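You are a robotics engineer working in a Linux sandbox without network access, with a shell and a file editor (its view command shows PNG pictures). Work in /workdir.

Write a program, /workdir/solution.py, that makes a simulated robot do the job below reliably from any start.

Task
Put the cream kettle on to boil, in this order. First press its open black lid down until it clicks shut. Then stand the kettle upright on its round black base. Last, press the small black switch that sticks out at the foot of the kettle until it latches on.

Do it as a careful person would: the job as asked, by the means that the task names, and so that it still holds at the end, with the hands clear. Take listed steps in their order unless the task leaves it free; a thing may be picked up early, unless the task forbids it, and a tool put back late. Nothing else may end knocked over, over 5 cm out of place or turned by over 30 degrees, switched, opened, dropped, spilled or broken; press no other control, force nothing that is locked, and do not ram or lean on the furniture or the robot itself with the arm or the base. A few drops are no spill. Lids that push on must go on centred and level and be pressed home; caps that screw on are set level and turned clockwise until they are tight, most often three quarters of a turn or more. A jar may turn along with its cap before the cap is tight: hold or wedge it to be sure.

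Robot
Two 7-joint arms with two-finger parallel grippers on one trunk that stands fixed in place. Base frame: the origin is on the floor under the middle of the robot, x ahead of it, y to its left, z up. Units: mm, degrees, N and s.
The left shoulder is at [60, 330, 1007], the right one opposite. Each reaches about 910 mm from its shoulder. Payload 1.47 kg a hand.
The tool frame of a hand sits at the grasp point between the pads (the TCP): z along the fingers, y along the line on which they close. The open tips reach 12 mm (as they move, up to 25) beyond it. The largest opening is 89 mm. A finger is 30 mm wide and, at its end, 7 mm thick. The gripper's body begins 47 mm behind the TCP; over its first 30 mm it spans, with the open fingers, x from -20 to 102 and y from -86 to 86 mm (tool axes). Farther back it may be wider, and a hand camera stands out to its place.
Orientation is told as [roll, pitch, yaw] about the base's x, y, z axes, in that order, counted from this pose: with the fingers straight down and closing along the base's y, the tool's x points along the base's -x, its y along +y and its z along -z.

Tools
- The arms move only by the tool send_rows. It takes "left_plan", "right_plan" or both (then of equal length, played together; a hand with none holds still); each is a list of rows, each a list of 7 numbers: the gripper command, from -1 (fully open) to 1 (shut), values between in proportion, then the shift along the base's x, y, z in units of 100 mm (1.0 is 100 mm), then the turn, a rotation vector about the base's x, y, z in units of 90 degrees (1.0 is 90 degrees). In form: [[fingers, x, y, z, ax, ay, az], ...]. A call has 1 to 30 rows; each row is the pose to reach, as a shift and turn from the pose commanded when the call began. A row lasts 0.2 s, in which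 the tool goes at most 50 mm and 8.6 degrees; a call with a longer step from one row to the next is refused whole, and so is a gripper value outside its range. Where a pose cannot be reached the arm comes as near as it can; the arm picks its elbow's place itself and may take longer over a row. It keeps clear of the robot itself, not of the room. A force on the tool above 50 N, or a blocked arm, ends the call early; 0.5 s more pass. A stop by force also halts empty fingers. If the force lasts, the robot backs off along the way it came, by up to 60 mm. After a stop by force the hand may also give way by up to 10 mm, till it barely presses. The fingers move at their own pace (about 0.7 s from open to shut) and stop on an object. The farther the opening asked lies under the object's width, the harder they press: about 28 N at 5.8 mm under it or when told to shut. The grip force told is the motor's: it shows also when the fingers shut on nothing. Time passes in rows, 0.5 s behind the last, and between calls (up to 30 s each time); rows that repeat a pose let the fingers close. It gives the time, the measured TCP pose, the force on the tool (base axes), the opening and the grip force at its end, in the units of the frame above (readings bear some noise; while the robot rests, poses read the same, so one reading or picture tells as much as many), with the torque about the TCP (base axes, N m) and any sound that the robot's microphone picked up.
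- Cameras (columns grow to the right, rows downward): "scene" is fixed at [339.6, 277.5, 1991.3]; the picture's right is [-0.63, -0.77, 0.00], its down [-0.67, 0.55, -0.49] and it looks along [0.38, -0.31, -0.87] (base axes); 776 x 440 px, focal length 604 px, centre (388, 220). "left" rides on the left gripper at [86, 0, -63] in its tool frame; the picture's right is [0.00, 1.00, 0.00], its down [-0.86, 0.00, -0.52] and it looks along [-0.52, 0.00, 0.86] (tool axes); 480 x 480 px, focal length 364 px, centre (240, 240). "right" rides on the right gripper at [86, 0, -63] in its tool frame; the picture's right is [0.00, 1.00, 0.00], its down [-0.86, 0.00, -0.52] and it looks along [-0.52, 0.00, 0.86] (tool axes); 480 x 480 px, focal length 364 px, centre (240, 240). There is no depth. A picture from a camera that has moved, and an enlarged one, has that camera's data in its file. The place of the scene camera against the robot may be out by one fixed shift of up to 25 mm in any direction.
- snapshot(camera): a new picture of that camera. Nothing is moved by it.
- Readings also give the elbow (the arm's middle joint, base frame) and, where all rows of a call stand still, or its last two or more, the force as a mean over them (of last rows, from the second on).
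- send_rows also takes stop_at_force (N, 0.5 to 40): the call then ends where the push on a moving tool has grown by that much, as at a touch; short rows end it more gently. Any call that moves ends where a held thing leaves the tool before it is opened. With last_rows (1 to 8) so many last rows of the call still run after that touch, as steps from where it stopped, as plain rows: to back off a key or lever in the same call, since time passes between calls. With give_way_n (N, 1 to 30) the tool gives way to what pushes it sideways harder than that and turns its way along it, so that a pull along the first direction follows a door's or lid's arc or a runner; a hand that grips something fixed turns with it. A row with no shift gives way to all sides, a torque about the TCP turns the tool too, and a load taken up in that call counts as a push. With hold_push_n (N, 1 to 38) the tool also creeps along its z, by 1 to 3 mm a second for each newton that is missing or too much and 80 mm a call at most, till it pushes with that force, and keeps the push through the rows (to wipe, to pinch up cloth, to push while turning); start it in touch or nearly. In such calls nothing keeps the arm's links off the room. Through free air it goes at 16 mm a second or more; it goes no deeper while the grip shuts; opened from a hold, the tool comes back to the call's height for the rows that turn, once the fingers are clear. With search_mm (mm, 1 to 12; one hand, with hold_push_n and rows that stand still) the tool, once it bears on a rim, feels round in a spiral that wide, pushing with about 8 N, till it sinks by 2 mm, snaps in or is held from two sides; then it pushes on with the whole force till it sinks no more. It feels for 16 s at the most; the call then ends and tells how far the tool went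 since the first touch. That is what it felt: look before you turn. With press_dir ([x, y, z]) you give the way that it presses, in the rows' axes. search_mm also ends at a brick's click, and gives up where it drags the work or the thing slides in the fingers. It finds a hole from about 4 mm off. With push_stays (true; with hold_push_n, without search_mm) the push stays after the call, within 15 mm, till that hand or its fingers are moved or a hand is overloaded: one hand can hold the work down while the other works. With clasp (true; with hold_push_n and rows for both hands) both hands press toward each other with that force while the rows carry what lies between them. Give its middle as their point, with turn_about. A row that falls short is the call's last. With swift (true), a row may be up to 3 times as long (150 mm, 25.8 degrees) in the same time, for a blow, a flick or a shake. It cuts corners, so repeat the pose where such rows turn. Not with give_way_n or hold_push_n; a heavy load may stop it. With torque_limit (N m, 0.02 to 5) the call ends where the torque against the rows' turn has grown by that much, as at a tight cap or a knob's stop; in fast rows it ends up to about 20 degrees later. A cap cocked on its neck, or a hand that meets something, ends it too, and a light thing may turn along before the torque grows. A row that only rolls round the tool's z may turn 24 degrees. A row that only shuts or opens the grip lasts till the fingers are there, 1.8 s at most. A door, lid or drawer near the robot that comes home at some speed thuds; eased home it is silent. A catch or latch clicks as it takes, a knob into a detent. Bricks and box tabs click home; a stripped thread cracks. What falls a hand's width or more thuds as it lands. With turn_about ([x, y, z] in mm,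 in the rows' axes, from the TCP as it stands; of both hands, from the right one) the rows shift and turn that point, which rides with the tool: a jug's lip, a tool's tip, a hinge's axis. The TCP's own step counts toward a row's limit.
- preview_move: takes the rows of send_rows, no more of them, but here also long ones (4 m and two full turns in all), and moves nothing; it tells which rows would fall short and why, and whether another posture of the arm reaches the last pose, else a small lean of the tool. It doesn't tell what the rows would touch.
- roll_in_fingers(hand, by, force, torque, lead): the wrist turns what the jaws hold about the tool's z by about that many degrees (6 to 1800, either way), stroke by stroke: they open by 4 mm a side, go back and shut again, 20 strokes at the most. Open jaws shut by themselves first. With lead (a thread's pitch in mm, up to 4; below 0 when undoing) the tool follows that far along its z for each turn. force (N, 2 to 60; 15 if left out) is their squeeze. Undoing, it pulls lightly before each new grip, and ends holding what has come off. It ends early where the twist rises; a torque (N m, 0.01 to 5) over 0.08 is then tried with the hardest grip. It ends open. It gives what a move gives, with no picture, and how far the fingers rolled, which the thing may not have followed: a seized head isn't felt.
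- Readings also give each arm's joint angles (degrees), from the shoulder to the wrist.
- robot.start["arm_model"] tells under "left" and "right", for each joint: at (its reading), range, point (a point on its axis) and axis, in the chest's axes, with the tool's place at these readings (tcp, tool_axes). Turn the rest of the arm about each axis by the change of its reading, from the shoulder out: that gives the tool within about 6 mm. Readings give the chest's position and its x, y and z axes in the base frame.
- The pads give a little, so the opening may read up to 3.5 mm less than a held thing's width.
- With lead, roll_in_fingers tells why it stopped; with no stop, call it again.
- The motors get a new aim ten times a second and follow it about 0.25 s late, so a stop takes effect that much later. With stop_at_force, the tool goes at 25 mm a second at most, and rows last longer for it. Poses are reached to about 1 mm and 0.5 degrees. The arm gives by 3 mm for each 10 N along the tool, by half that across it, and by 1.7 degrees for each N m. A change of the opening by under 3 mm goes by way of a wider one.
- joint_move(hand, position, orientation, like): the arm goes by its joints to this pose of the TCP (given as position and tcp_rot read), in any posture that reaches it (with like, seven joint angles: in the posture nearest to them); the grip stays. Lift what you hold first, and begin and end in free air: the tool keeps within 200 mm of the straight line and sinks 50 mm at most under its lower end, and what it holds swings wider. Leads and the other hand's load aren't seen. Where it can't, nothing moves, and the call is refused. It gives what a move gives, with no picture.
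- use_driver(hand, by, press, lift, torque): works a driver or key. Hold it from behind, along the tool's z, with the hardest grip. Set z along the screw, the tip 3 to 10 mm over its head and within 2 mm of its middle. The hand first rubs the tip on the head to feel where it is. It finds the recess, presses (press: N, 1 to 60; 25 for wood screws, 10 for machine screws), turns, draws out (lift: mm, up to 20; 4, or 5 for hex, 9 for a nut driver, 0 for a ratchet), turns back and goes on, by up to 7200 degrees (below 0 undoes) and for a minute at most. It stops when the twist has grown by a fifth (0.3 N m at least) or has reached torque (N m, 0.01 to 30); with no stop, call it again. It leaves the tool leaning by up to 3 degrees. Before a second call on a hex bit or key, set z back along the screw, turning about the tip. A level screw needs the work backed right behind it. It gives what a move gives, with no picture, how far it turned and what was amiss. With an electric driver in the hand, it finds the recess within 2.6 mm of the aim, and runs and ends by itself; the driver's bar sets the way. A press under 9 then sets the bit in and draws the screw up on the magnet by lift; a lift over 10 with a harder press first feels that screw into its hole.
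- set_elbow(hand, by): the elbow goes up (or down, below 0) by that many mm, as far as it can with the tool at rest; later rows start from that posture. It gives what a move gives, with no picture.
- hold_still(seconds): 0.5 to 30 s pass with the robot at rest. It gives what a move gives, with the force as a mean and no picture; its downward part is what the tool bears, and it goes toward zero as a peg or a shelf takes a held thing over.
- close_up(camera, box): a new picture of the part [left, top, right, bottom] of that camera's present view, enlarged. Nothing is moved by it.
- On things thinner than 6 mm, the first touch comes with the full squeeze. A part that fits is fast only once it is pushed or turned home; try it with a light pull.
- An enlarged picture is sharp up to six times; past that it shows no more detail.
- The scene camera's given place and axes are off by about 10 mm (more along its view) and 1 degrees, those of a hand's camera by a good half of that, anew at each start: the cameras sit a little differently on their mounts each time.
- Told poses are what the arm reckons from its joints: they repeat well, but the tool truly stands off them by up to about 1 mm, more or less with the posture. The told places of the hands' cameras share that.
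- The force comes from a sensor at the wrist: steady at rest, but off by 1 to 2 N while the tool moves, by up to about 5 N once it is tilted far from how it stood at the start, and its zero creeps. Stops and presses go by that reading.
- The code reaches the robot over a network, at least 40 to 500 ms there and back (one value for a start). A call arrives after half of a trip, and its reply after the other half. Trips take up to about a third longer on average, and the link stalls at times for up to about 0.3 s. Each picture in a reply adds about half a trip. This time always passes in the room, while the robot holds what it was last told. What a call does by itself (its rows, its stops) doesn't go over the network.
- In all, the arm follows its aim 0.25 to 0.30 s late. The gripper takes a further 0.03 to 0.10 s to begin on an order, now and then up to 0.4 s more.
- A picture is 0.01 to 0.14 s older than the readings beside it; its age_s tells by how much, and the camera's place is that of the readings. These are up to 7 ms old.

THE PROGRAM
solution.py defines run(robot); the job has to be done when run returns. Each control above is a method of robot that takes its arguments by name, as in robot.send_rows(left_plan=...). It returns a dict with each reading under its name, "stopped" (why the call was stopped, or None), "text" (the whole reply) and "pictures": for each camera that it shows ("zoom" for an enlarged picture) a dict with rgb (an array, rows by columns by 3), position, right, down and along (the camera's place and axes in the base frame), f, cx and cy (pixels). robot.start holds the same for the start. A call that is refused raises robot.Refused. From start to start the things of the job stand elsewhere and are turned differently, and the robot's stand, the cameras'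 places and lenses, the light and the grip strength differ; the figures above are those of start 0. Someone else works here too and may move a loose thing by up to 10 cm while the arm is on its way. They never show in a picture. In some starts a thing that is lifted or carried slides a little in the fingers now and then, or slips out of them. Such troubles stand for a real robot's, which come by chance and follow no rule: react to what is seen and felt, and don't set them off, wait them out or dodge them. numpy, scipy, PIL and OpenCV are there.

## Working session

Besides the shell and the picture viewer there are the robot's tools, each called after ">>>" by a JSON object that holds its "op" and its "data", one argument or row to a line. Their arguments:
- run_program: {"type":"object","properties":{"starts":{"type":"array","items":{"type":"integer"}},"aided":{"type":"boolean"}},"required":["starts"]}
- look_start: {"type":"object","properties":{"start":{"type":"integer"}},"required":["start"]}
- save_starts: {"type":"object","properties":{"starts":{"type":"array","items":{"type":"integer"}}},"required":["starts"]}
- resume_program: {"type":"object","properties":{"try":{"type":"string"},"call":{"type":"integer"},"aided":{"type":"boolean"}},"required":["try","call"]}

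Start 0 reads:
time: 0.0
left_position: [272.3, 167.8, 1324.2]
left_tcp_rot: [0.0, 0.0, -0.1]
left_ft_force: [0.0, 0.0, 0.0]
left_wrist_torque: [0.0, 0.0, 0.0]
left_width: 88.8
left_finger_force: 0.0
left_joint angles: [52.2, -17.2, -9.0, 69.7, -3.3, 127.3, -138.6]
left_elbow: [44.0, 365.1, 1302.1]
right_position: [304.5, -99.6, 1296.5]
right_tcp_rot: [0.0, 0.0, -0.1]
right_ft_force: [0.0, 0.0, 0.0]
right_wrist_torque: [0.0, 0.0, 0.0]
right_width: 88.8
right_finger_force: 0.0
right_joint angles: [38.8, -9.8, 3.5, 69.7, 0.7, 120.0, -137.4]
right_elbow: [58.7, -326.0, 1305.0]
chest position: [0.0, 0.1, 1007.0]
chest axes: [[1.0, -0.0002, 0.0], [0.0002, 1.0, 0.0], [0.0, 0.0, 1.0]]
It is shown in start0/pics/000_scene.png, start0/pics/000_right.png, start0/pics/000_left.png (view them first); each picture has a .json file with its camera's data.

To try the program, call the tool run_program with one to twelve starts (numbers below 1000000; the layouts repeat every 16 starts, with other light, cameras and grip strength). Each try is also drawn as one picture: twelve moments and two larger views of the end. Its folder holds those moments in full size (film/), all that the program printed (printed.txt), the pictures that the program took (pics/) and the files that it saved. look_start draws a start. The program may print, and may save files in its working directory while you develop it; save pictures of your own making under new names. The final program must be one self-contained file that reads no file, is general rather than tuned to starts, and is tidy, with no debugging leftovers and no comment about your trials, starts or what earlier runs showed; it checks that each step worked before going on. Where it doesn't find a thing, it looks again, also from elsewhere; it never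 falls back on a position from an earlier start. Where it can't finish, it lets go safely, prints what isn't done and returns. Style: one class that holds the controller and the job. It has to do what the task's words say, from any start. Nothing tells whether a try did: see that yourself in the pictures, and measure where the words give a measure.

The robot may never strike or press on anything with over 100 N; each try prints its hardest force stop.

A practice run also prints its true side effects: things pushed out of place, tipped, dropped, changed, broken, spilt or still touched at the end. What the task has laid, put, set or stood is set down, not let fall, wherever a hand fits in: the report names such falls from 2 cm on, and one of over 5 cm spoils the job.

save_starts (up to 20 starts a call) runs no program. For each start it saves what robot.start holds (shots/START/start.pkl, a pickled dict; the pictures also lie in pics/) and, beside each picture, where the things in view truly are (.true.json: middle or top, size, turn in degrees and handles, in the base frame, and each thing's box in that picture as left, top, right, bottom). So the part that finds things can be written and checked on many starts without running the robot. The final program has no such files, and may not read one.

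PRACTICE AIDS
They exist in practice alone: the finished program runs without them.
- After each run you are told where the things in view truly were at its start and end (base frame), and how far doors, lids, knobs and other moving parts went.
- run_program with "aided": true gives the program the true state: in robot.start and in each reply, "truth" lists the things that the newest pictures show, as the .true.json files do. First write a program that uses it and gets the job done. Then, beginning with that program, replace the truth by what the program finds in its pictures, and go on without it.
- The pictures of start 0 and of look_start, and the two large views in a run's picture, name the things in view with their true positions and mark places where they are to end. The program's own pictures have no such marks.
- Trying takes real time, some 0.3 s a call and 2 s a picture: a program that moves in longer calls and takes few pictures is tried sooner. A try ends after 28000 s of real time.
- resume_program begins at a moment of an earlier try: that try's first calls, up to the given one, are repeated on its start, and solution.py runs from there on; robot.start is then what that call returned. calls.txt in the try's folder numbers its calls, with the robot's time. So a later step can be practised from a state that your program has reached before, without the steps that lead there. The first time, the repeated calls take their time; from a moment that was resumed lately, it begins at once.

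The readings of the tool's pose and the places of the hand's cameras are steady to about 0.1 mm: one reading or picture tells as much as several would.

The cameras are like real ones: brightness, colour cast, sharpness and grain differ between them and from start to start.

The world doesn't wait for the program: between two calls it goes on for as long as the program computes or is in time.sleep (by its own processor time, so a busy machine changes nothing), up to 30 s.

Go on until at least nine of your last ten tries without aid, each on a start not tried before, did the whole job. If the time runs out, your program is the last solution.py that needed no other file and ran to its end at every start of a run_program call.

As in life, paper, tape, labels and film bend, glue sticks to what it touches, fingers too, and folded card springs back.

```bash
cd /workdir; ls -laR . | head -50; for f in start0/pics/*.json; do echo $f; cat $f; echo; done; nproc; free -g; python3 -V; python3 -c "import numpy, scipy, cv2, PIL; print(numpy.__version__, scipy.__version__, cv2.__version__, PIL.__version__)"; pip list 2>/dev/null
```

```text
.:
total 16
drwxr-xr-x  4 agent agent 4096 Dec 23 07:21 .
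drwxr-xr-x 22 root  root  4096 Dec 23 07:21 ..
drwxr-xr-x  2 agent agent 4096 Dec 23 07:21 pics
drwxr-xr-x  3 agent agent 4096 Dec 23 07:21 start0

./pics:
total 8
drwxr-xr-x 2 agent agent 4096 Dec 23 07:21 .
drwxr-xr-x 4 agent agent 4096 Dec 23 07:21 ..

./start0:
total 12
drwxr-xr-x 3 agent agent 4096 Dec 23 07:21 .
drwxr-xr-x 4 agent agent 4096 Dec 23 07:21 ..
drwxr-xr-x 2 agent agent 4096 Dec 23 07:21 pics

./start0/pics:
total 1180
drwxr-xr-x 2 agent agent   4096 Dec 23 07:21 .
drwxr-xr-x 3 agent agent   4096 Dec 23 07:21 ..
-rw-r--r-- 1 agent agent    195 Jan  1  1970 000_left.json
-rw-r--r-- 1 agent agent 344689 Jan  1  1970 000_left.png
-rw-r--r-- 1 agent agent    192 Jan  1  1970 000_right.json
-rw-r--r-- 1 agent agent 288999 Jan  1  1970 000_right.png
-rw-r--r-- 1 agent agent    196 Jan  1  1970 000_scene.json
-rw-r--r-- 1 agent agent 545297 Jan  1  1970 000_scene.png
start0/pics/000_left.json
{"position": [186.5, 168.3, 1387.5], "right": [0.0028, 1.0, -0.0002], "down": [0.8559, -0.0022, 0.5172], "along": [0.5172, -0.0016, -0.8559], "f": 363.7, "cx": 240.0, "cy": 240.0, "age_s": 0.026}
start0/pics/000_right.json
{"position": [218.7, -99.2, 1358.9], "right": [0.0017, 1.0, 0.0005], "down": [0.856, -0.0017, 0.5169], "along": [0.5169, -0.0004, -0.856], "f": 363.7, "cx": 240.0, "cy": 240.0, "age_s": 0.045}
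start0/pics/000_scene.json
{"position": [339.6, 277.5, 1991.3], "right": [-0.6347, -0.7727, 0.0], "down": [-0.6746, 0.5541, -0.4877], "along": [0.3768, -0.3095, -0.873], "f": 604.4, "cx": 388.0, "cy": 220.0, "age_s": 0.038}
2
               total        used        free      shared  buff/cache   available
Mem:               3           0           3           0           0           3
Swap:              0           0           0
Python 3.13.15
2.3.5 1.16.1 4.12.0 12.3.0
```

View /workdir/start0/pics/000_scene.png

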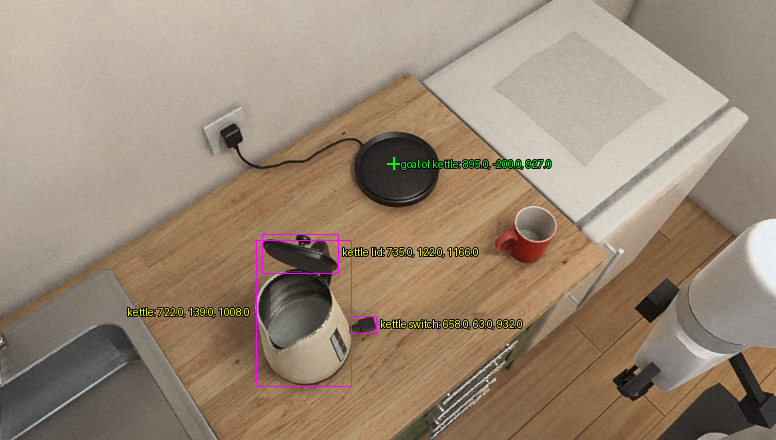

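View /workdir/start0/pics/000_right.png

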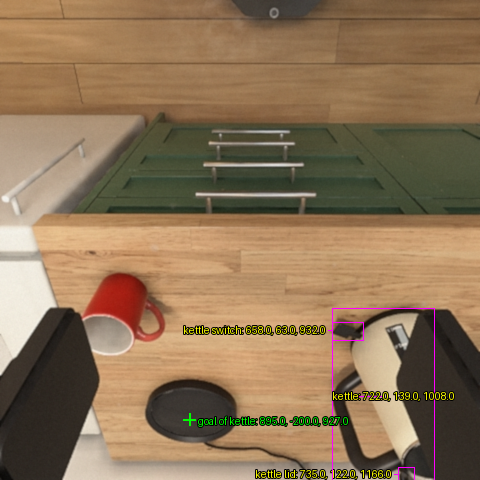

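View /workdir/start0/pics/000_left.png

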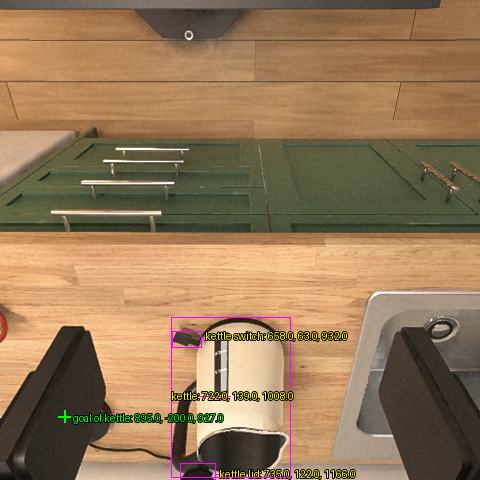

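>>> {"op": "save_starts", "data": {
  "starts": [0,1,2,3,4,5,6,7,8,9,10,11,12,13,14,15]
}}

```text
shots/0: start.pkl, pics/000_scene.true.json, pics/000_right.true.json, pics/000_left.true.json
shots/1: start.pkl, pics/000_scene.true.json, pics/000_right.true.json, pics/000_left.true.json
shots/2: start.pkl, pics/000_scene.true.json, pics/000_right.true.json, pics/000_left.true.json
shots/3: start.pkl, pics/000_scene.true.json, pics/000_right.true.json, pics/000_left.true.json
shots/4: start.pkl, pics/000_scene.true.json, pics/000_right.true.json, pics/000_left.true.json
shots/5: start.pkl, pics/000_scene.true.json, pics/000_right.true.json, pics/000_left.true.json
shots/6: start.pkl, pics/000_scene.true.json, pics/000_right.true.json, pics/000_left.true.json
shots/7: start.pkl, pics/000_scene.true.json, pics/000_right.true.json, pics/000_left.true.json
shots/8: start.pkl, pics/000_scene.true.json, pics/000_right.true.json, pics/000_left.true.json
shots/9: start.pkl, pics/000_scene.true.json, pics/000_right.true.json, pics/000_left.true.json
shots/10: start.pkl, pics/000_scene.true.json, pics/000_right.true.json, pics/000_left.true.json
shots/11: start.pkl, pics/000_scene.true.json, pics/000_right.true.json, pics/000_left.true.json
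shots/12: start.pkl, pics/000_scene.true.json, pics/000_right.true.json, pics/000_left.true.json
shots/13: start.pkl, pics/000_scene.true.json, pics/000_right.true.json, pics/000_left.true.json
shots/14: start.pkl, pics/000_scene.true.json, pics/000_right.true.json, pics/000_left.true.json
shots/15: start.pkl, pics/000_scene.true.json, pics/000_right.true.json, pics/000_left.true.json
```

```bash
cd /workdir; ls shots/0 shots/0/pics; cat shots/0/pics/000_scene.true.json; echo; python3 - <<'E'
import pickle, numpy as np
s=pickle.load(open('shots/0/start.pkl','rb'))
def show(d,p=''):
    for k,v in d.items():
        if isinstance(v,dict): print(p+k+':'); show(v,p+'  ')
        elif isinstance(v,np.ndarray) and v.size>20: print(p+k,v.shape,v.dtype)
        else: print(p+k,repr(v))
show(s)
E
```

```text
shots/0:
pics
start.pkl

shots/0/pics:
000_left.json
000_left.png
000_left.true.json
000_right.json
000_right.png
000_right.true.json
000_scene.json
000_scene.png
000_scene.true.json
{"time_s": 0.0, "things": [{"name": "kettle lid", "centre": [735.0, 122.0, 1166.0], "handles": [[747.0, 105.0, 1186.0]], "moves": "turns", "axis": [0.81, 0.59, 0.0], "pivot": [739.0, 115.0, 1109.0], "now": 81.8, "shut_open": [0.0, 82.0], "box": [262, 234, 338, 273]}, {"name": "kettle", "centre": [722.0, 139.0, 1008.0], "size": [219.0, 156.0, 196.0], "yaw": -54.0, "tilt": 0, "foot_top_z": [910.0, 1106.0], "handles": [[776.0, 64.0, 1023.0]], "box": [256, 240, 351, 386]}, {"name": "kettle base", "top": [895.0, -200.0, 927.0], "size": [20.0, 20.0], "yaw": -124.0}, {"name": "kettle switch", "centre": [658.0, 63.0, 932.0], "handles": [[655.0, 59.0, 936.0]], "moves": "turns", "axis": [0.91, -0.41, 0.0], "pivot": [674.0, 99.0, 932.0], "now": 0.0, "shut_open": [0.0, 14.0], "box": [349, 316, 376, 333]}]}
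stopped None
text 'time: 0.0\nleft_position: [272.3, 167.8, 1324.2]\nleft_tcp_rot: [0.0, 0.0, -0.1]\nleft_ft_force: [0.0, 0.0, 0.0]\nleft_wrist_torque: [0.0, 0.0, 0.0]\nleft_width: 88.8\nleft_finger_force: 0.0\nleft_joint angles: [52.2, -17.2, -9.0, 69.7, -3.3, 127.3, -138.6]\nleft_elbow: [44.0, 365.1, 1302.1]\nright_position: [304.5, -99.6, 1296.5]\nright_tcp_rot: [0.0, 0.0, -0.1]\nright_ft_force: [0.0, 0.0, 0.0]\nright_wrist_torque: [0.0, 0.0, 0.0]\nright_width: 88.8\nright_finger_force: 0.0\nright_joint angles: [38.8, -9.8, 3.5, 69.7, 0.7, 120.0, -137.4]\nright_elbow: [58.7, -326.0, 1305.0]\nchest position: [0.0, 0.1, 1007.0]\nchest axes: [[1.0, -0.0002, 0.0], [0.0002, 1.0, 0.0], [0.0, 0.0, 1.0]]'
time 0.0
left_position [272.3, 167.8, 1324.2]
left_tcp_rot [0.0, 0.0, -0.1]
left_ft_force [0.0, 0.0, 0.0]
left_wrist_torque [0.0, 0.0, 0.0]
left_width 88.8
left_finger_force 0.0
left_joint angles [52.2, -17.2, -9.0, 69.7, -3.3, 127.3, -138.6]
left_elbow [44.0, 365.1, 1302.1]
right_position [304.5, -99.6, 1296.5]
right_tcp_rot [0.0, 0.0, -0.1]
right_ft_force [0.0, 0.0, 0.0]
right_wrist_torque [0.0, 0.0, 0.0]
right_width 88.8
right_finger_force 0.0
right_joint angles [38.8, -9.8, 3.5, 69.7, 0.7, 120.0, -137.4]
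right_elbow [58.7, -326.0, 1305.0]
chest position [0.0, 0.1, 1007.0]
chest axes [[1.0, -0.0002, 0.0], [0.0002, 1.0, 0.0], [0.0, 0.0, 1.0]]
pictures:
  scene:
    position array([ 339.6,  277.5, 1991.3])
    right array([-0.6347, -0.7727,  0.    ])
    down array([-0.6746,  0.5541, -0.4877])
    along array([ 0.3768, -0.3095, -0.873 ])
    f 604.4
    cx 388.0
    cy 220.0
    age_s 0.038
    rgb (440, 776, 3) uint8
  right:
    position array([ 218.7,  -99.2, 1358.9])
    right array([1.7e-03, 1.0e+00, 5.0e-04])
    down array([ 0.856 , -0.0017,  0.5169])
    along array([ 5.169e-01, -4.000e-04, -8.560e-01])
    f 363.7
    cx 240.0
    cy 240.0
    age_s 0.045
    rgb (480, 480, 3) uint8
  left:
    position array([ 186.5,  168.3, 1387.5])
    right array([ 2.8e-03,  1.0e+00, -2.0e-04])
    down array([ 0.8559, -0.0022,  0.5172])
    along array([ 0.5172, -0.0016, -0.8559])
    f 363.7
    cx 240.0
    cy 240.0
    age_s 0.026
    rgb (480, 480, 3) uint8
arm_model:
  left:
    at [52.15, -17.25, -8.99, 69.74, -3.35, 127.28, -138.58]
    range [[-175.0, 175.0], [-116.0, 118.0], [-175.0, 175.0], [-3.0, 181.0], [-175.0, 175.0], [-95.0, 178.0], [-175.0, 175.0]]
    point [[60.0, 330.0, 0.0], [60.0, 330.0, 0.0], [6.7, 398.6, 279.8], [43.6, 364.5, 295.2], [215.5, 218.2, 564.2], [215.5, 218.2, 564.2], [272.4, 167.9, 467.1]]
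    axis [[0.0, 0.0, -1.0], [0.7896, 0.6136, 0.0], [0.1819, -0.2342, -0.955], [0.6884, 0.7239, -0.0463], [-0.5957, 0.5277, -0.6055], [0.663, 0.7486, 0.0001], [0.0001, -0.0003, 1.0]]
    slides [False, False, False, False, False, False, False]
    tcp [272.4, 167.9, 317.3]
    tool_axes [[-1.0, 0.002, 0.0001], [0.002, 1.0, 0.0003], [-0.0001, 0.0003, -1.0]]
  right:
    at [38.82, -9.76, 3.47, 69.69, 0.72, 120.03, -137.36]
    range [[-175.0, 175.0], [-116.0, 118.0], [-175.0, 175.0], [-3.0, 181.0], [-175.0, 175.0], [-95.0, 178.0], [-175.0, 175.0]]
    point [[60.0, -330.0, 0.0], [60.0, -330.0, 0.0], [21.3, -361.1, 288.8], [59.6, -326.3, 297.6], [248.7, -151.3, 536.2], [248.7, -151.3, 536.2], [304.6, -99.8, 439.3]]
    axis [[0.0, 0.0, 1.0], [-0.6268, 0.7791, 0.0], [-0.1321, -0.1063, 0.9855], [-0.6721, 0.7403, -0.0103], [0.6374, 0.5856, 0.5008], [-0.6768, 0.7361, 0.0007], [-0.0002, 0.0007, -1.0]]
    slides [False, False, False, False, False, False, False]
    tcp [304.6, -99.7, 289.5]
    tool_axes [[-1.0, 0.0008, 0.0002], [0.0008, 1.0, 0.0007], [-0.0002, 0.0007, -1.0]]
```

```bash
cd /workdir; python3 - <<'E'
import pickle, numpy as np, json
from PIL import Image, ImageDraw
for g in range(4):
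    W=Image.new('RGB',(776*2,440*2))
    for j in range(4):
        i=g*4+j
        s=pickle.load(open(f'shots/{i}/start.pkl','rb'))
        im=Image.fromarray(s['pictures']['scene']['rgb']); ImageDraw.Draw(im).text((5,5),str(i),fill=(255,0,0))
        W.paste(im,((j%2)*776,(j//2)*440))
    W.save(f'pics/sheet{g}.png')
for i in range(16):
    s=pickle.load(open(f'shots/{i}/start.pkl','rb'))
    print(i, s['left_position'], s['right_position'], s['pictures']['scene']['position'], s['pictures']['scene']['f'], s['pictures']['left']['f'], s['chest position'] if 'chest position' in s else None)
    t=json.load(open(f'shots/{i}/pics/000_scene.true.json'))
    print('   ',json.dumps(t))
E
```

```text
0 [272.3, 167.8, 1324.2] [304.5, -99.6, 1296.5] [ 339.6  277.5 1991.3] 604.4 363.7 [0.0, 0.1, 1007.0]
    {"time_s": 0.0, "things": [{"name": "kettle lid", "centre": [735.0, 122.0, 1166.0], "handles": [[747.0, 105.0, 1186.0]], "moves": "turns", "axis": [0.81, 0.59, 0.0], "pivot": [739.0, 115.0, 1109.0], "now": 81.8, "shut_open": [0.0, 82.0], "box": [262, 234, 338, 273]}, {"name": "kettle", "centre": [722.0, 139.0, 1008.0], "size": [219.0, 156.0, 196.0], "yaw": -54.0, "tilt": 0, "foot_top_z": [910.0, 1106.0], "handles": [[776.0, 64.0, 1023.0]], "box": [256, 240, 351, 386]}, {"name": "kettle base", "top": [895.0, -200.0, 927.0], "size": [20.0, 20.0], "yaw": -124.0}, {"name": "kettle switch", "centre": [658.0, 63.0, 932.0], "handles": [[655.0, 59.0, 936.0]], "moves": "turns", "axis": [0.91, -0.41, 0.0], "pivot": [674.0, 99.0, 932.0], "now": 0.0, "shut_open": [0.0, 14.0], "box": [349, 316, 376, 333]}]}
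1 [253.9, 196.9, 1322.3] [309.8, -81.2, 1296.5] [ 546.4  192.1 2088.9] 467.6 363.7 [0.0, 0.2, 1007.0]
    {"time_s": 0.0, "things": [{"name": "kettle lid", "centre": [641.0, 192.0, 1166.0], "handles": [[627.0, 176.0, 1186.0]], "moves": "turns", "axis": [0.77, -0.64, 0.0], "pivot": [636.0, 186.0, 1109.0], "now": 81.8, "shut_open": [0.0, 82.0], "box": [313, 304, 355, 357]}, {"name": "kettle", "centre": [655.0, 209.0, 1008.0], "size": [219.0, 156.0, 196.0], "yaw": -130.0, "tilt": 0, "foot_top_z": [910.0, 1106.0], "handles": [[595.0, 137.0, 1023.0]], "box": [282, 304, 374, 381]}, {"name": "kettle base", "top": [906.0, -296.0, 927.0], "size": [20.0, 20.0], "yaw": -90.0}, {"name": "kettle switch", "centre": [565.0, 252.0, 932.0], "handles": [[560.0, 253.0, 936.0]], "moves": "turns", "axis": [-0.18, -0.98, 0.0], "pivot": [604.0, 246.0, 932.0], "now": 0.0, "shut_open": [0.0, 14.0], "box": [357, 356, 379, 371]}]}
2 [301.1, 110.5, 1321.1] [282.7, -151.6, 1296.8] [ 573.8    4.4 2027.6] 536.1 363.7 [-0.2, -0.0, 1006.9]
    {"time_s": 0.0, "things": [{"name": "kettle lid", "centre": [687.0, -29.0, 1166.0], "handles": [[672.0, -44.0, 1186.0]], "moves": "turns", "axis": [0.71, -0.7, 0.0], "pivot": [681.0, -35.0, 1109.0], "now": 81.8, "shut_open": [0.0, 82.0], "box": [327, 199, 359, 270]}, {"name": "kettle", "centre": [702.0, -13.0, 1008.0], "size": [219.0, 156.0, 196.0], "yaw": -135.0, "tilt": 0, "foot_top_z": [910.0, 1106.0], "handles": [[636.0, -80.0, 1023.0]], "box": [270, 212, 393, 292]}, {"name": "kettle base", "top": [967.0, -152.0, 927.0], "size": [20.0, 20.0], "yaw": -176.0}, {"name": "kettle switch", "centre": [616.0, 38.0, 932.0], "handles": [[612.0, 39.0, 936.0]], "moves": "turns", "axis": [-0.26, -0.97, 0.0], "pivot": [654.0, 27.0, 932.0], "now": 0.0, "shut_open": [0.0, 14.0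], "box": [352, 278, 375, 301]}]}
3 [273.4, 168.3, 1333.0] [301.0, -111.8, 1296.4] [ 686.6  114.6 2042.7] 580.0 363.7 [0.0, 0.0, 1007.2]
    {"time_s": 0.0, "things": [{"name": "kettle lid", "centre": [686.0, 104.0, 1166.0], "handles": [[665.0, 107.0, 1186.0]], "moves": "turns", "axis": [-0.11, -0.99, 0.0], "pivot": [678.0, 105.0, 1109.0], "now": 81.8, "shut_open": [0.0, 82.0], "box": [381, 295, 410, 378]}, {"name": "kettle", "centre": [708.0, 102.0, 1008.0], "size": [219.0, 156.0, 196.0], "yaw": 174.0, "tilt": 0, "foot_top_z": [910.0, 1106.0], "handles": [[615.0, 112.0, 1023.0]], "box": [306, 295, 441, 382]}, {"name": "kettle base", "top": [886.0, -273.0, 927.0], "size": [20.0, 20.0], "yaw": -41.0}, {"name": "kettle switch", "centre": [694.0, 201.0, 932.0], "handles": [[692.0, 205.0, 936.0]], "moves": "turns", "axis": [-0.92, -0.4, 0.0], "pivot": [710.0, 165.0, 932.0], "now": 0.0, "shut_open": [0.0, 14.0], "box": [384, 373, 407, 400]}]}
4 [271.8, 169.0, 1296.8] [312.6, -70.6, 1296.9] [ 877.7  271.4 2030.9] 563.6 363.7 [-0.3, 0.1, 1007.0]
    {"time_s": 0.0, "things": [{"name": "kettle lid", "centre": [808.0, 227.0, 1166.0], "handles": [[826.0, 217.0, 1186.0]], "moves": "turns", "axis": [0.44, 0.9, 0.0], "pivot": [815.0, 222.0, 1109.0], "now": 81.8, "shut_open": [0.0, 82.0], "box": [386, 351, 421, 434]}, {"name": "kettle", "centre": [788.0, 236.0, 1008.0], "size": [219.0, 156.0, 196.0], "yaw": -26.0, "tilt": 0, "foot_top_z": [910.0, 1106.0], "handles": [[872.0, 194.0, 1023.0]], "box": [355, 348, 487, 440]}, {"name": "kettle base", "top": [942.0, -200.0, 927.0], "size": [20.0, 20.0], "yaw": -22.0}, {"name": "kettle switch", "centre": [767.0, 139.0, 932.0], "handles": [[767.0, 134.0, 936.0]], "moves": "turns", "axis": [1.0, 0.06, 0.0], "pivot": [764.0, 178.0, 932.0], "now":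 0.0, "shut_open": [0.0, 14.0], "box": [378, 345, 393, 365]}]}
5 [293.9, 127.3, 1296.6] [295.0, -123.4, 1297.1] [ 621.7   99.8 2007.8] 604.4 363.7 [0.2, 0.0, 1007.1]
    {"time_s": 0.0, "things": [{"name": "kettle lid", "centre": [608.0, -39.0, 1166.0], "handles": [[587.0, -35.0, 1186.0]], "moves": "turns", "axis": [-0.13, -0.99, 0.0], "pivot": [600.0, -37.0, 1109.0], "now": 81.8, "shut_open": [0.0, 82.0], "box": [370, 219, 401, 305]}, {"name": "kettle", "centre": [630.0, -41.0, 1008.0], "size": [219.0, 156.0, 196.0], "yaw": 172.0, "tilt": 0, "foot_top_z": [910.0, 1106.0], "handles": [[537.0, -29.0, 1023.0]], "box": [292, 234, 435, 335]}, {"name": "kettle base", "top": [967.0, -152.0, 927.0], "size": [20.0, 20.0], "yaw": -54.0}, {"name": "kettle switch", "centre": [619.0, 58.0, 932.0], "handles": [[617.0, 63.0, 936.0]], "moves": "turns", "axis": [-0.93, -0.38, 0.0], "pivot": [634.0, 22.0, 932.0], "now": 0.0, "shut_open": [0.0, 14.0], "box": [377, 324, 401, 353]}]}
6 [239.3, 213.2, 1344.5] [313.8, -65.9, 1296.8] [ 589.2  439.  1975.6] 604.4 363.7 [0.1, 0.1, 1007.2]
    {"time_s": 0.0, "things": [{"name": "kettle lid", "centre": [687.0, 214.0, 1166.0], "handles": [[667.0, 207.0, 1186.0]], "moves": "turns", "axis": [0.35, -0.94, 0.0], "pivot": [679.0, 212.0, 1109.0], "now": 81.8, "shut_open": [0.0, 82.0], "box": [257, 285, 305, 362]}, {"name": "kettle", "centre": [708.0, 222.0, 1008.0], "size": [219.0, 156.0, 196.0], "yaw": -160.0, "tilt": 0, "foot_top_z": [910.0, 1106.0], "handles": [[620.0, 190.0, 1023.0]], "box": [202, 310, 346, 423]}, {"name": "kettle base", "top": [886.0, -50.0, 927.0], "size": [20.0, 20.0], "yaw": 12.0}, {"name": "kettle switch", "centre": [652.0, 304.0, 932.0], "handles": [[648.0, 308.0, 936.0]], "moves": "turns", "axis": [-0.64, -0.77, 0.0], "pivot":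 [682.0, 279.0, 932.0], "now": 0.0, "shut_open": [0.0, 14.0], "box": [312, 395, 342, 420]}]}
7 [281.6, 152.7, 1326.7] [305.2, -98.3, 1296.2] [ 664.7   96.2 2059.5] 604.4 363.7 [-0.0, -0.0, 1006.9]
    {"time_s": 0.0, "things": [{"name": "kettle lid", "centre": [747.0, 88.0, 1166.0], "handles": [[730.0, 76.0, 1186.0]], "moves": "turns", "axis": [0.59, -0.81, 0.0], "pivot": [740.0, 84.0, 1109.0], "now": 81.8, "shut_open": [0.0, 82.0], "box": [300, 292, 369, 345]}, {"name": "kettle", "centre": [765.0, 101.0, 1008.0], "size": [219.0, 156.0, 196.0], "yaw": -144.0, "tilt": 0, "foot_top_z": [910.0, 1106.0], "handles": [[689.0, 46.0, 1023.0]], "box": [279, 274, 377, 391]}, {"name": "kettle base", "top": [978.0, -132.0, 927.0], "size": [20.0, 20.0], "yaw": 84.0}, {"name": "kettle switch", "centre": [688.0, 165.0, 932.0], "handles": [[684.0, 167.0, 936.0]], "moves": "turns", "axis": [-0.41, -0.91, 0.0], "pivot": [724.0, 149.0, 932.0], "now": 0.0, "shut_open": [0.0, 14.0], "box": [373, 338, 400, 354]}]}
8 [300.8, 109.7, 1297.1] [306.2, -94.5, 1296.3] [ 402.2 -213.7 2004.8] 604.4 363.7 [0.1, 0.1, 1007.0]
    {"time_s": 0.0, "things": [{"name": "kettle lid", "centre": [661.0, 74.0, 1166.0], "handles": [[671.0, 55.0, 1186.0]], "moves": "turns", "axis": [0.86, 0.52, 0.0], "pivot": [665.0, 66.0, 1109.0], "now": 81.8, "shut_open": [0.0, 82.0], "box": [326, 120, 358, 200]}, {"name": "kettle", "centre": [649.0, 92.0, 1008.0], "size": [219.0, 156.0, 196.0], "yaw": -59.0, "tilt": 0, "foot_top_z": [910.0, 1106.0], "handles": [[698.0, 12.0, 1023.0]], "box": [260, 141, 396, 256]}, {"name": "kettle base", "top": [908.0, -225.0, 927.0], "size": [20.0, 20.0], "yaw": -55.0}, {"name": "kettle switch", "centre": [579.0, 22.0, 932.0], "handles": [[577.0, 17.0, 936.0]], "moves": "turns", "axis": [0.87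, -0.49, 0.0], "pivot": [598.0, 56.0, 932.0], "now": 0.0, "shut_open": [0.0, 14.0], "box": [336, 247, 356, 275]}]}
9 [273.1, 167.4, 1296.6] [310.8, -77.8, 1296.5] [ 409.9  216.9 1992.4] 582.2 363.7 [-0.0, 0.0, 1006.9]
    {"time_s": 0.0, "things": [{"name": "kettle lid", "centre": [739.0, 103.0, 1166.0], "handles": [[727.0, 85.0, 1186.0]], "moves": "turns", "axis": [0.86, -0.51, 0.0], "pivot": [734.0, 96.0, 1109.0], "now": 81.8, "shut_open": [0.0, 82.0], "box": [293, 179, 323, 255]}, {"name": "kettle", "centre": [749.0, 122.0, 1008.0], "size": [219.0, 156.0, 196.0], "yaw": -121.0, "tilt": 0, "foot_top_z": [910.0, 1106.0], "handles": [[702.0, 41.0, 1023.0]], "box": [229, 203, 365, 312]}, {"name": "kettle base", "top": [851.0, -160.0, 927.0], "size": [20.0, 20.0], "yaw": -4.0}, {"name": "kettle switch", "centre": [654.0, 150.0, 932.0], "handles": [[649.0, 150.0, 936.0]], "moves": "turns", "axis": [-0.01, -1.0, 0.0], "pivot": [693.0, 150.0, 932.0], "now": 0.0, "shut_open": [0.0, 14.0], "box": [317, 298, 339, 324]}]}
10 [266.9, 177.3, 1296.6] [313.3, -66.8, 1296.5] [ 686.9   98.1 2058.8] 604.4 363.7 [-0.1, -0.0, 1007.1]
    {"time_s": 0.0, "things": [{"name": "kettle lid", "centre": [694.0, 116.0, 1166.0], "handles": [[683.0, 98.0, 1186.0]], "moves": "turns", "axis": [0.86, -0.52, 0.0], "pivot": [689.0, 109.0, 1109.0], "now": 81.8, "shut_open": [0.0, 82.0], "box": [347, 272, 427, 304]}, {"name": "kettle", "centre": [705.0, 135.0, 1008.0], "size": [219.0, 156.0, 196.0], "yaw": -121.0, "tilt": 0, "foot_top_z": [910.0, 1106.0], "handles": [[657.0, 55.0, 1023.0]], "box": [340, 241, 425, 376]}, {"name": "kettle base", "top": [911.0, -204.0, 927.0], "size": [20.0, 20.0], "yaw": -1.0}, {"name": "kettle switch", "centre": [610.0, 164.0, 932.0], "handles": [[605.0, 164.0, 936.0]], "moves":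 "turns", "axis": [-0.02, -1.0, 0.0], "pivot": [649.0, 163.0, 932.0], "now": 0.0, "shut_open": [0.0, 14.0], "box": [422, 287, 449, 305]}]}
11 [288.3, 139.8, 1297.0] [296.7, -121.1, 1296.4] [ 8.1000e+02 -1.2000e+00  2.0103e+03] 467.9 363.7 [-0.2, 0.0, 1006.9]
    {"time_s": 0.0, "things": [{"name": "kettle lid", "centre": [717.0, 100.0, 1166.0], "handles": [[697.0, 93.0, 1186.0]], "moves": "turns", "axis": [0.38, -0.92, 0.0], "pivot": [709.0, 97.0, 1109.0], "now": 81.8, "shut_open": [0.0, 82.0], "box": [431, 302, 499, 325]}, {"name": "kettle", "centre": [737.0, 109.0, 1008.0], "size": [219.0, 156.0, 196.0], "yaw": -158.0, "tilt": 0, "foot_top_z": [910.0, 1106.0], "handles": [[650.0, 73.0, 1023.0]], "box": [415, 280, 494, 395]}, {"name": "kettle base", "top": [967.0, -100.0, 927.0], "size": [20.0, 20.0], "yaw": 163.0}, {"name": "kettle switch", "centre": [678.0, 189.0, 932.0], "handles": [[674.0, 192.0, 936.0]], "moves": "turns", "axis": [-0.61, -0.79, 0.0], "pivot": [709.0, 165.0, 932.0], "now": 0.0, "shut_open": [0.0, 14.0], "box": [482, 312, 499, 328]}]}
12 [292.6, 130.3, 1296.5] [296.4, -122.0, 1296.3] [ 462.8  -96.2 2028.2] 479.8 363.7 [-0.0, 0.0, 1007.2]
    {"time_s": 0.0, "things": [{"name": "kettle lid", "centre": [656.0, 15.0, 1166.0], "handles": [[664.0, -5.0, 1186.0]], "moves": "turns", "axis": [0.93, 0.37, 0.0], "pivot": [659.0, 7.0, 1109.0], "now": 81.8, "shut_open": [0.0, 82.0], "box": [301, 158, 333, 220]}, {"name": "kettle", "centre": [648.0, 35.0, 1008.0], "size": [219.0, 156.0, 196.0], "yaw": -68.0, "tilt": 0, "foot_top_z": [910.0, 1106.0], "handles": [[682.0, -52.0, 1023.0]], "box": [255, 176, 366, 257]}, {"name": "kettle base", "top": [967.0, -202.0, 927.0], "size": [20.0, 20.0], "yaw": -165.0}, {"name": "kettle switch", "centre": [567.0, -23.0, 932.0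], "handles": [[564.0, -27.0, 936.0]], "moves": "turns", "axis": [0.78, -0.62, 0.0], "pivot": [591.0, 7.0, 932.0], "now": 0.0, "shut_open": [0.0, 14.0], "box": [335, 241, 356, 260]}]}
13 [256.9, 190.8, 1331.9] [307.7, -88.8, 1323.4] [ 489.6   96.4 2036. ] 576.8 363.7 [0.1, 0.0, 1006.9]
    {"time_s": 0.0, "things": [{"name": "kettle lid", "centre": [618.0, 100.0, 1166.0], "handles": [[613.0, 79.0, 1186.0]], "moves": "turns", "axis": [0.98, -0.21, 0.0], "pivot": [615.0, 92.0, 1109.0], "now": 81.8, "shut_open": [0.0, 82.0], "box": [300, 216, 350, 280]}, {"name": "kettle", "centre": [622.0, 121.0, 1008.0], "size": [219.0, 156.0, 196.0], "yaw": -102.0, "tilt": 0, "foot_top_z": [910.0, 1106.0], "handles": [[602.0, 30.0, 1023.0]], "box": [260, 223, 376, 316]}, {"name": "kettle base", "top": [978.0, -49.0, 927.0], "size": [20.0, 20.0], "yaw": 89.0}, {"name": "kettle switch", "centre": [522.0, 118.0, 932.0], "handles": [[517.0, 116.0, 936.0]], "moves": "turns", "axis": [0.31, -0.95, 0.0], "pivot": [559.0, 130.0, 932.0], "now": 0.0, "shut_open": [0.0, 14.0], "box": [353, 289, 379, 308]}]}
14 [304.4, 246.3, 1296.9] [314.1, -65.0, 1296.5] [ 298.3  165.3 1980.8] 604.4 363.7 [0.1, -0.0, 1007.0]
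    {"time_s": 0.0, "things": [{"name": "kettle lid", "centre": [696.0, 203.0, 1166.0], "handles": [[714.0, 193.0, 1186.0]], "moves": "turns", "axis": [0.48, 0.88, 0.0], "pivot": [703.0, 199.0, 1109.0], "now": 81.8, "shut_open": [0.0, 82.0], "box": [241, 198, 320, 239]}, {"name": "kettle", "centre": [677.0, 213.0, 1008.0], "size": [219.0, 156.0, 196.0], "yaw": -28.0, "tilt": 0, "foot_top_z": [910.0, 1106.0], "handles": [[759.0, 168.0, 1023.0]], "box": [236, 204, 337, 353]}, {"name": "kettle base", "top": [903.0, -108.0, 927.0], "size": [20.0, 20.0], "yaw": -67.0}, {"name": "kettle switch", "centre": [652.0, 117.0, 932.0], "handles": [[652.0, 112.0, 936.0]], "moves": "turns", "axis": [1.0, 0.03, 0.0], "pivot": [651.0, 156.0, 932.0], "now": 0.0, "shut_open": [0.0, 14.0], "box": [334, 281, 363, 298]}]}
15 [253.9, 195.2, 1296.7] [313.1, -67.8, 1296.8] [ 556.5  -87.2 2054.2] 604.4 363.7 [0.0, 0.2, 1007.0]
    {"time_s": 0.0, "things": [{"name": "kettle lid", "centre": [585.0, 176.0, 1166.0], "handles": [[564.0, 175.0, 1186.0]], "moves": "turns", "axis": [0.11, -0.99, 0.0], "pivot": [577.0, 176.0, 1109.0], "now": 81.8, "shut_open": [0.0, 82.0], "box": [342, 112, 376, 191]}, {"name": "kettle", "centre": [607.0, 179.0, 1008.0], "size": [219.0, 156.0, 196.0], "yaw": -174.0, "tilt": 0, "foot_top_z": [910.0, 1106.0], "handles": [[514.0, 169.0, 1023.0]], "box": [315, 120, 443, 224]}, {"name": "kettle base", "top": [967.0, -102.0, 927.0], "size": [20.0, 20.0], "yaw": -5.0}, {"name": "kettle switch", "centre": [572.0, 273.0, 932.0], "handles": [[569.0, 277.0, 936.0]], "moves": "turns", "axis": [-0.81, -0.59, 0.0], "pivot": [595.0, 241.0, 932.0], "now": 0.0, "shut_open": [0.0, 14.0], "box": [340, 132, 350, 146]}]}
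```

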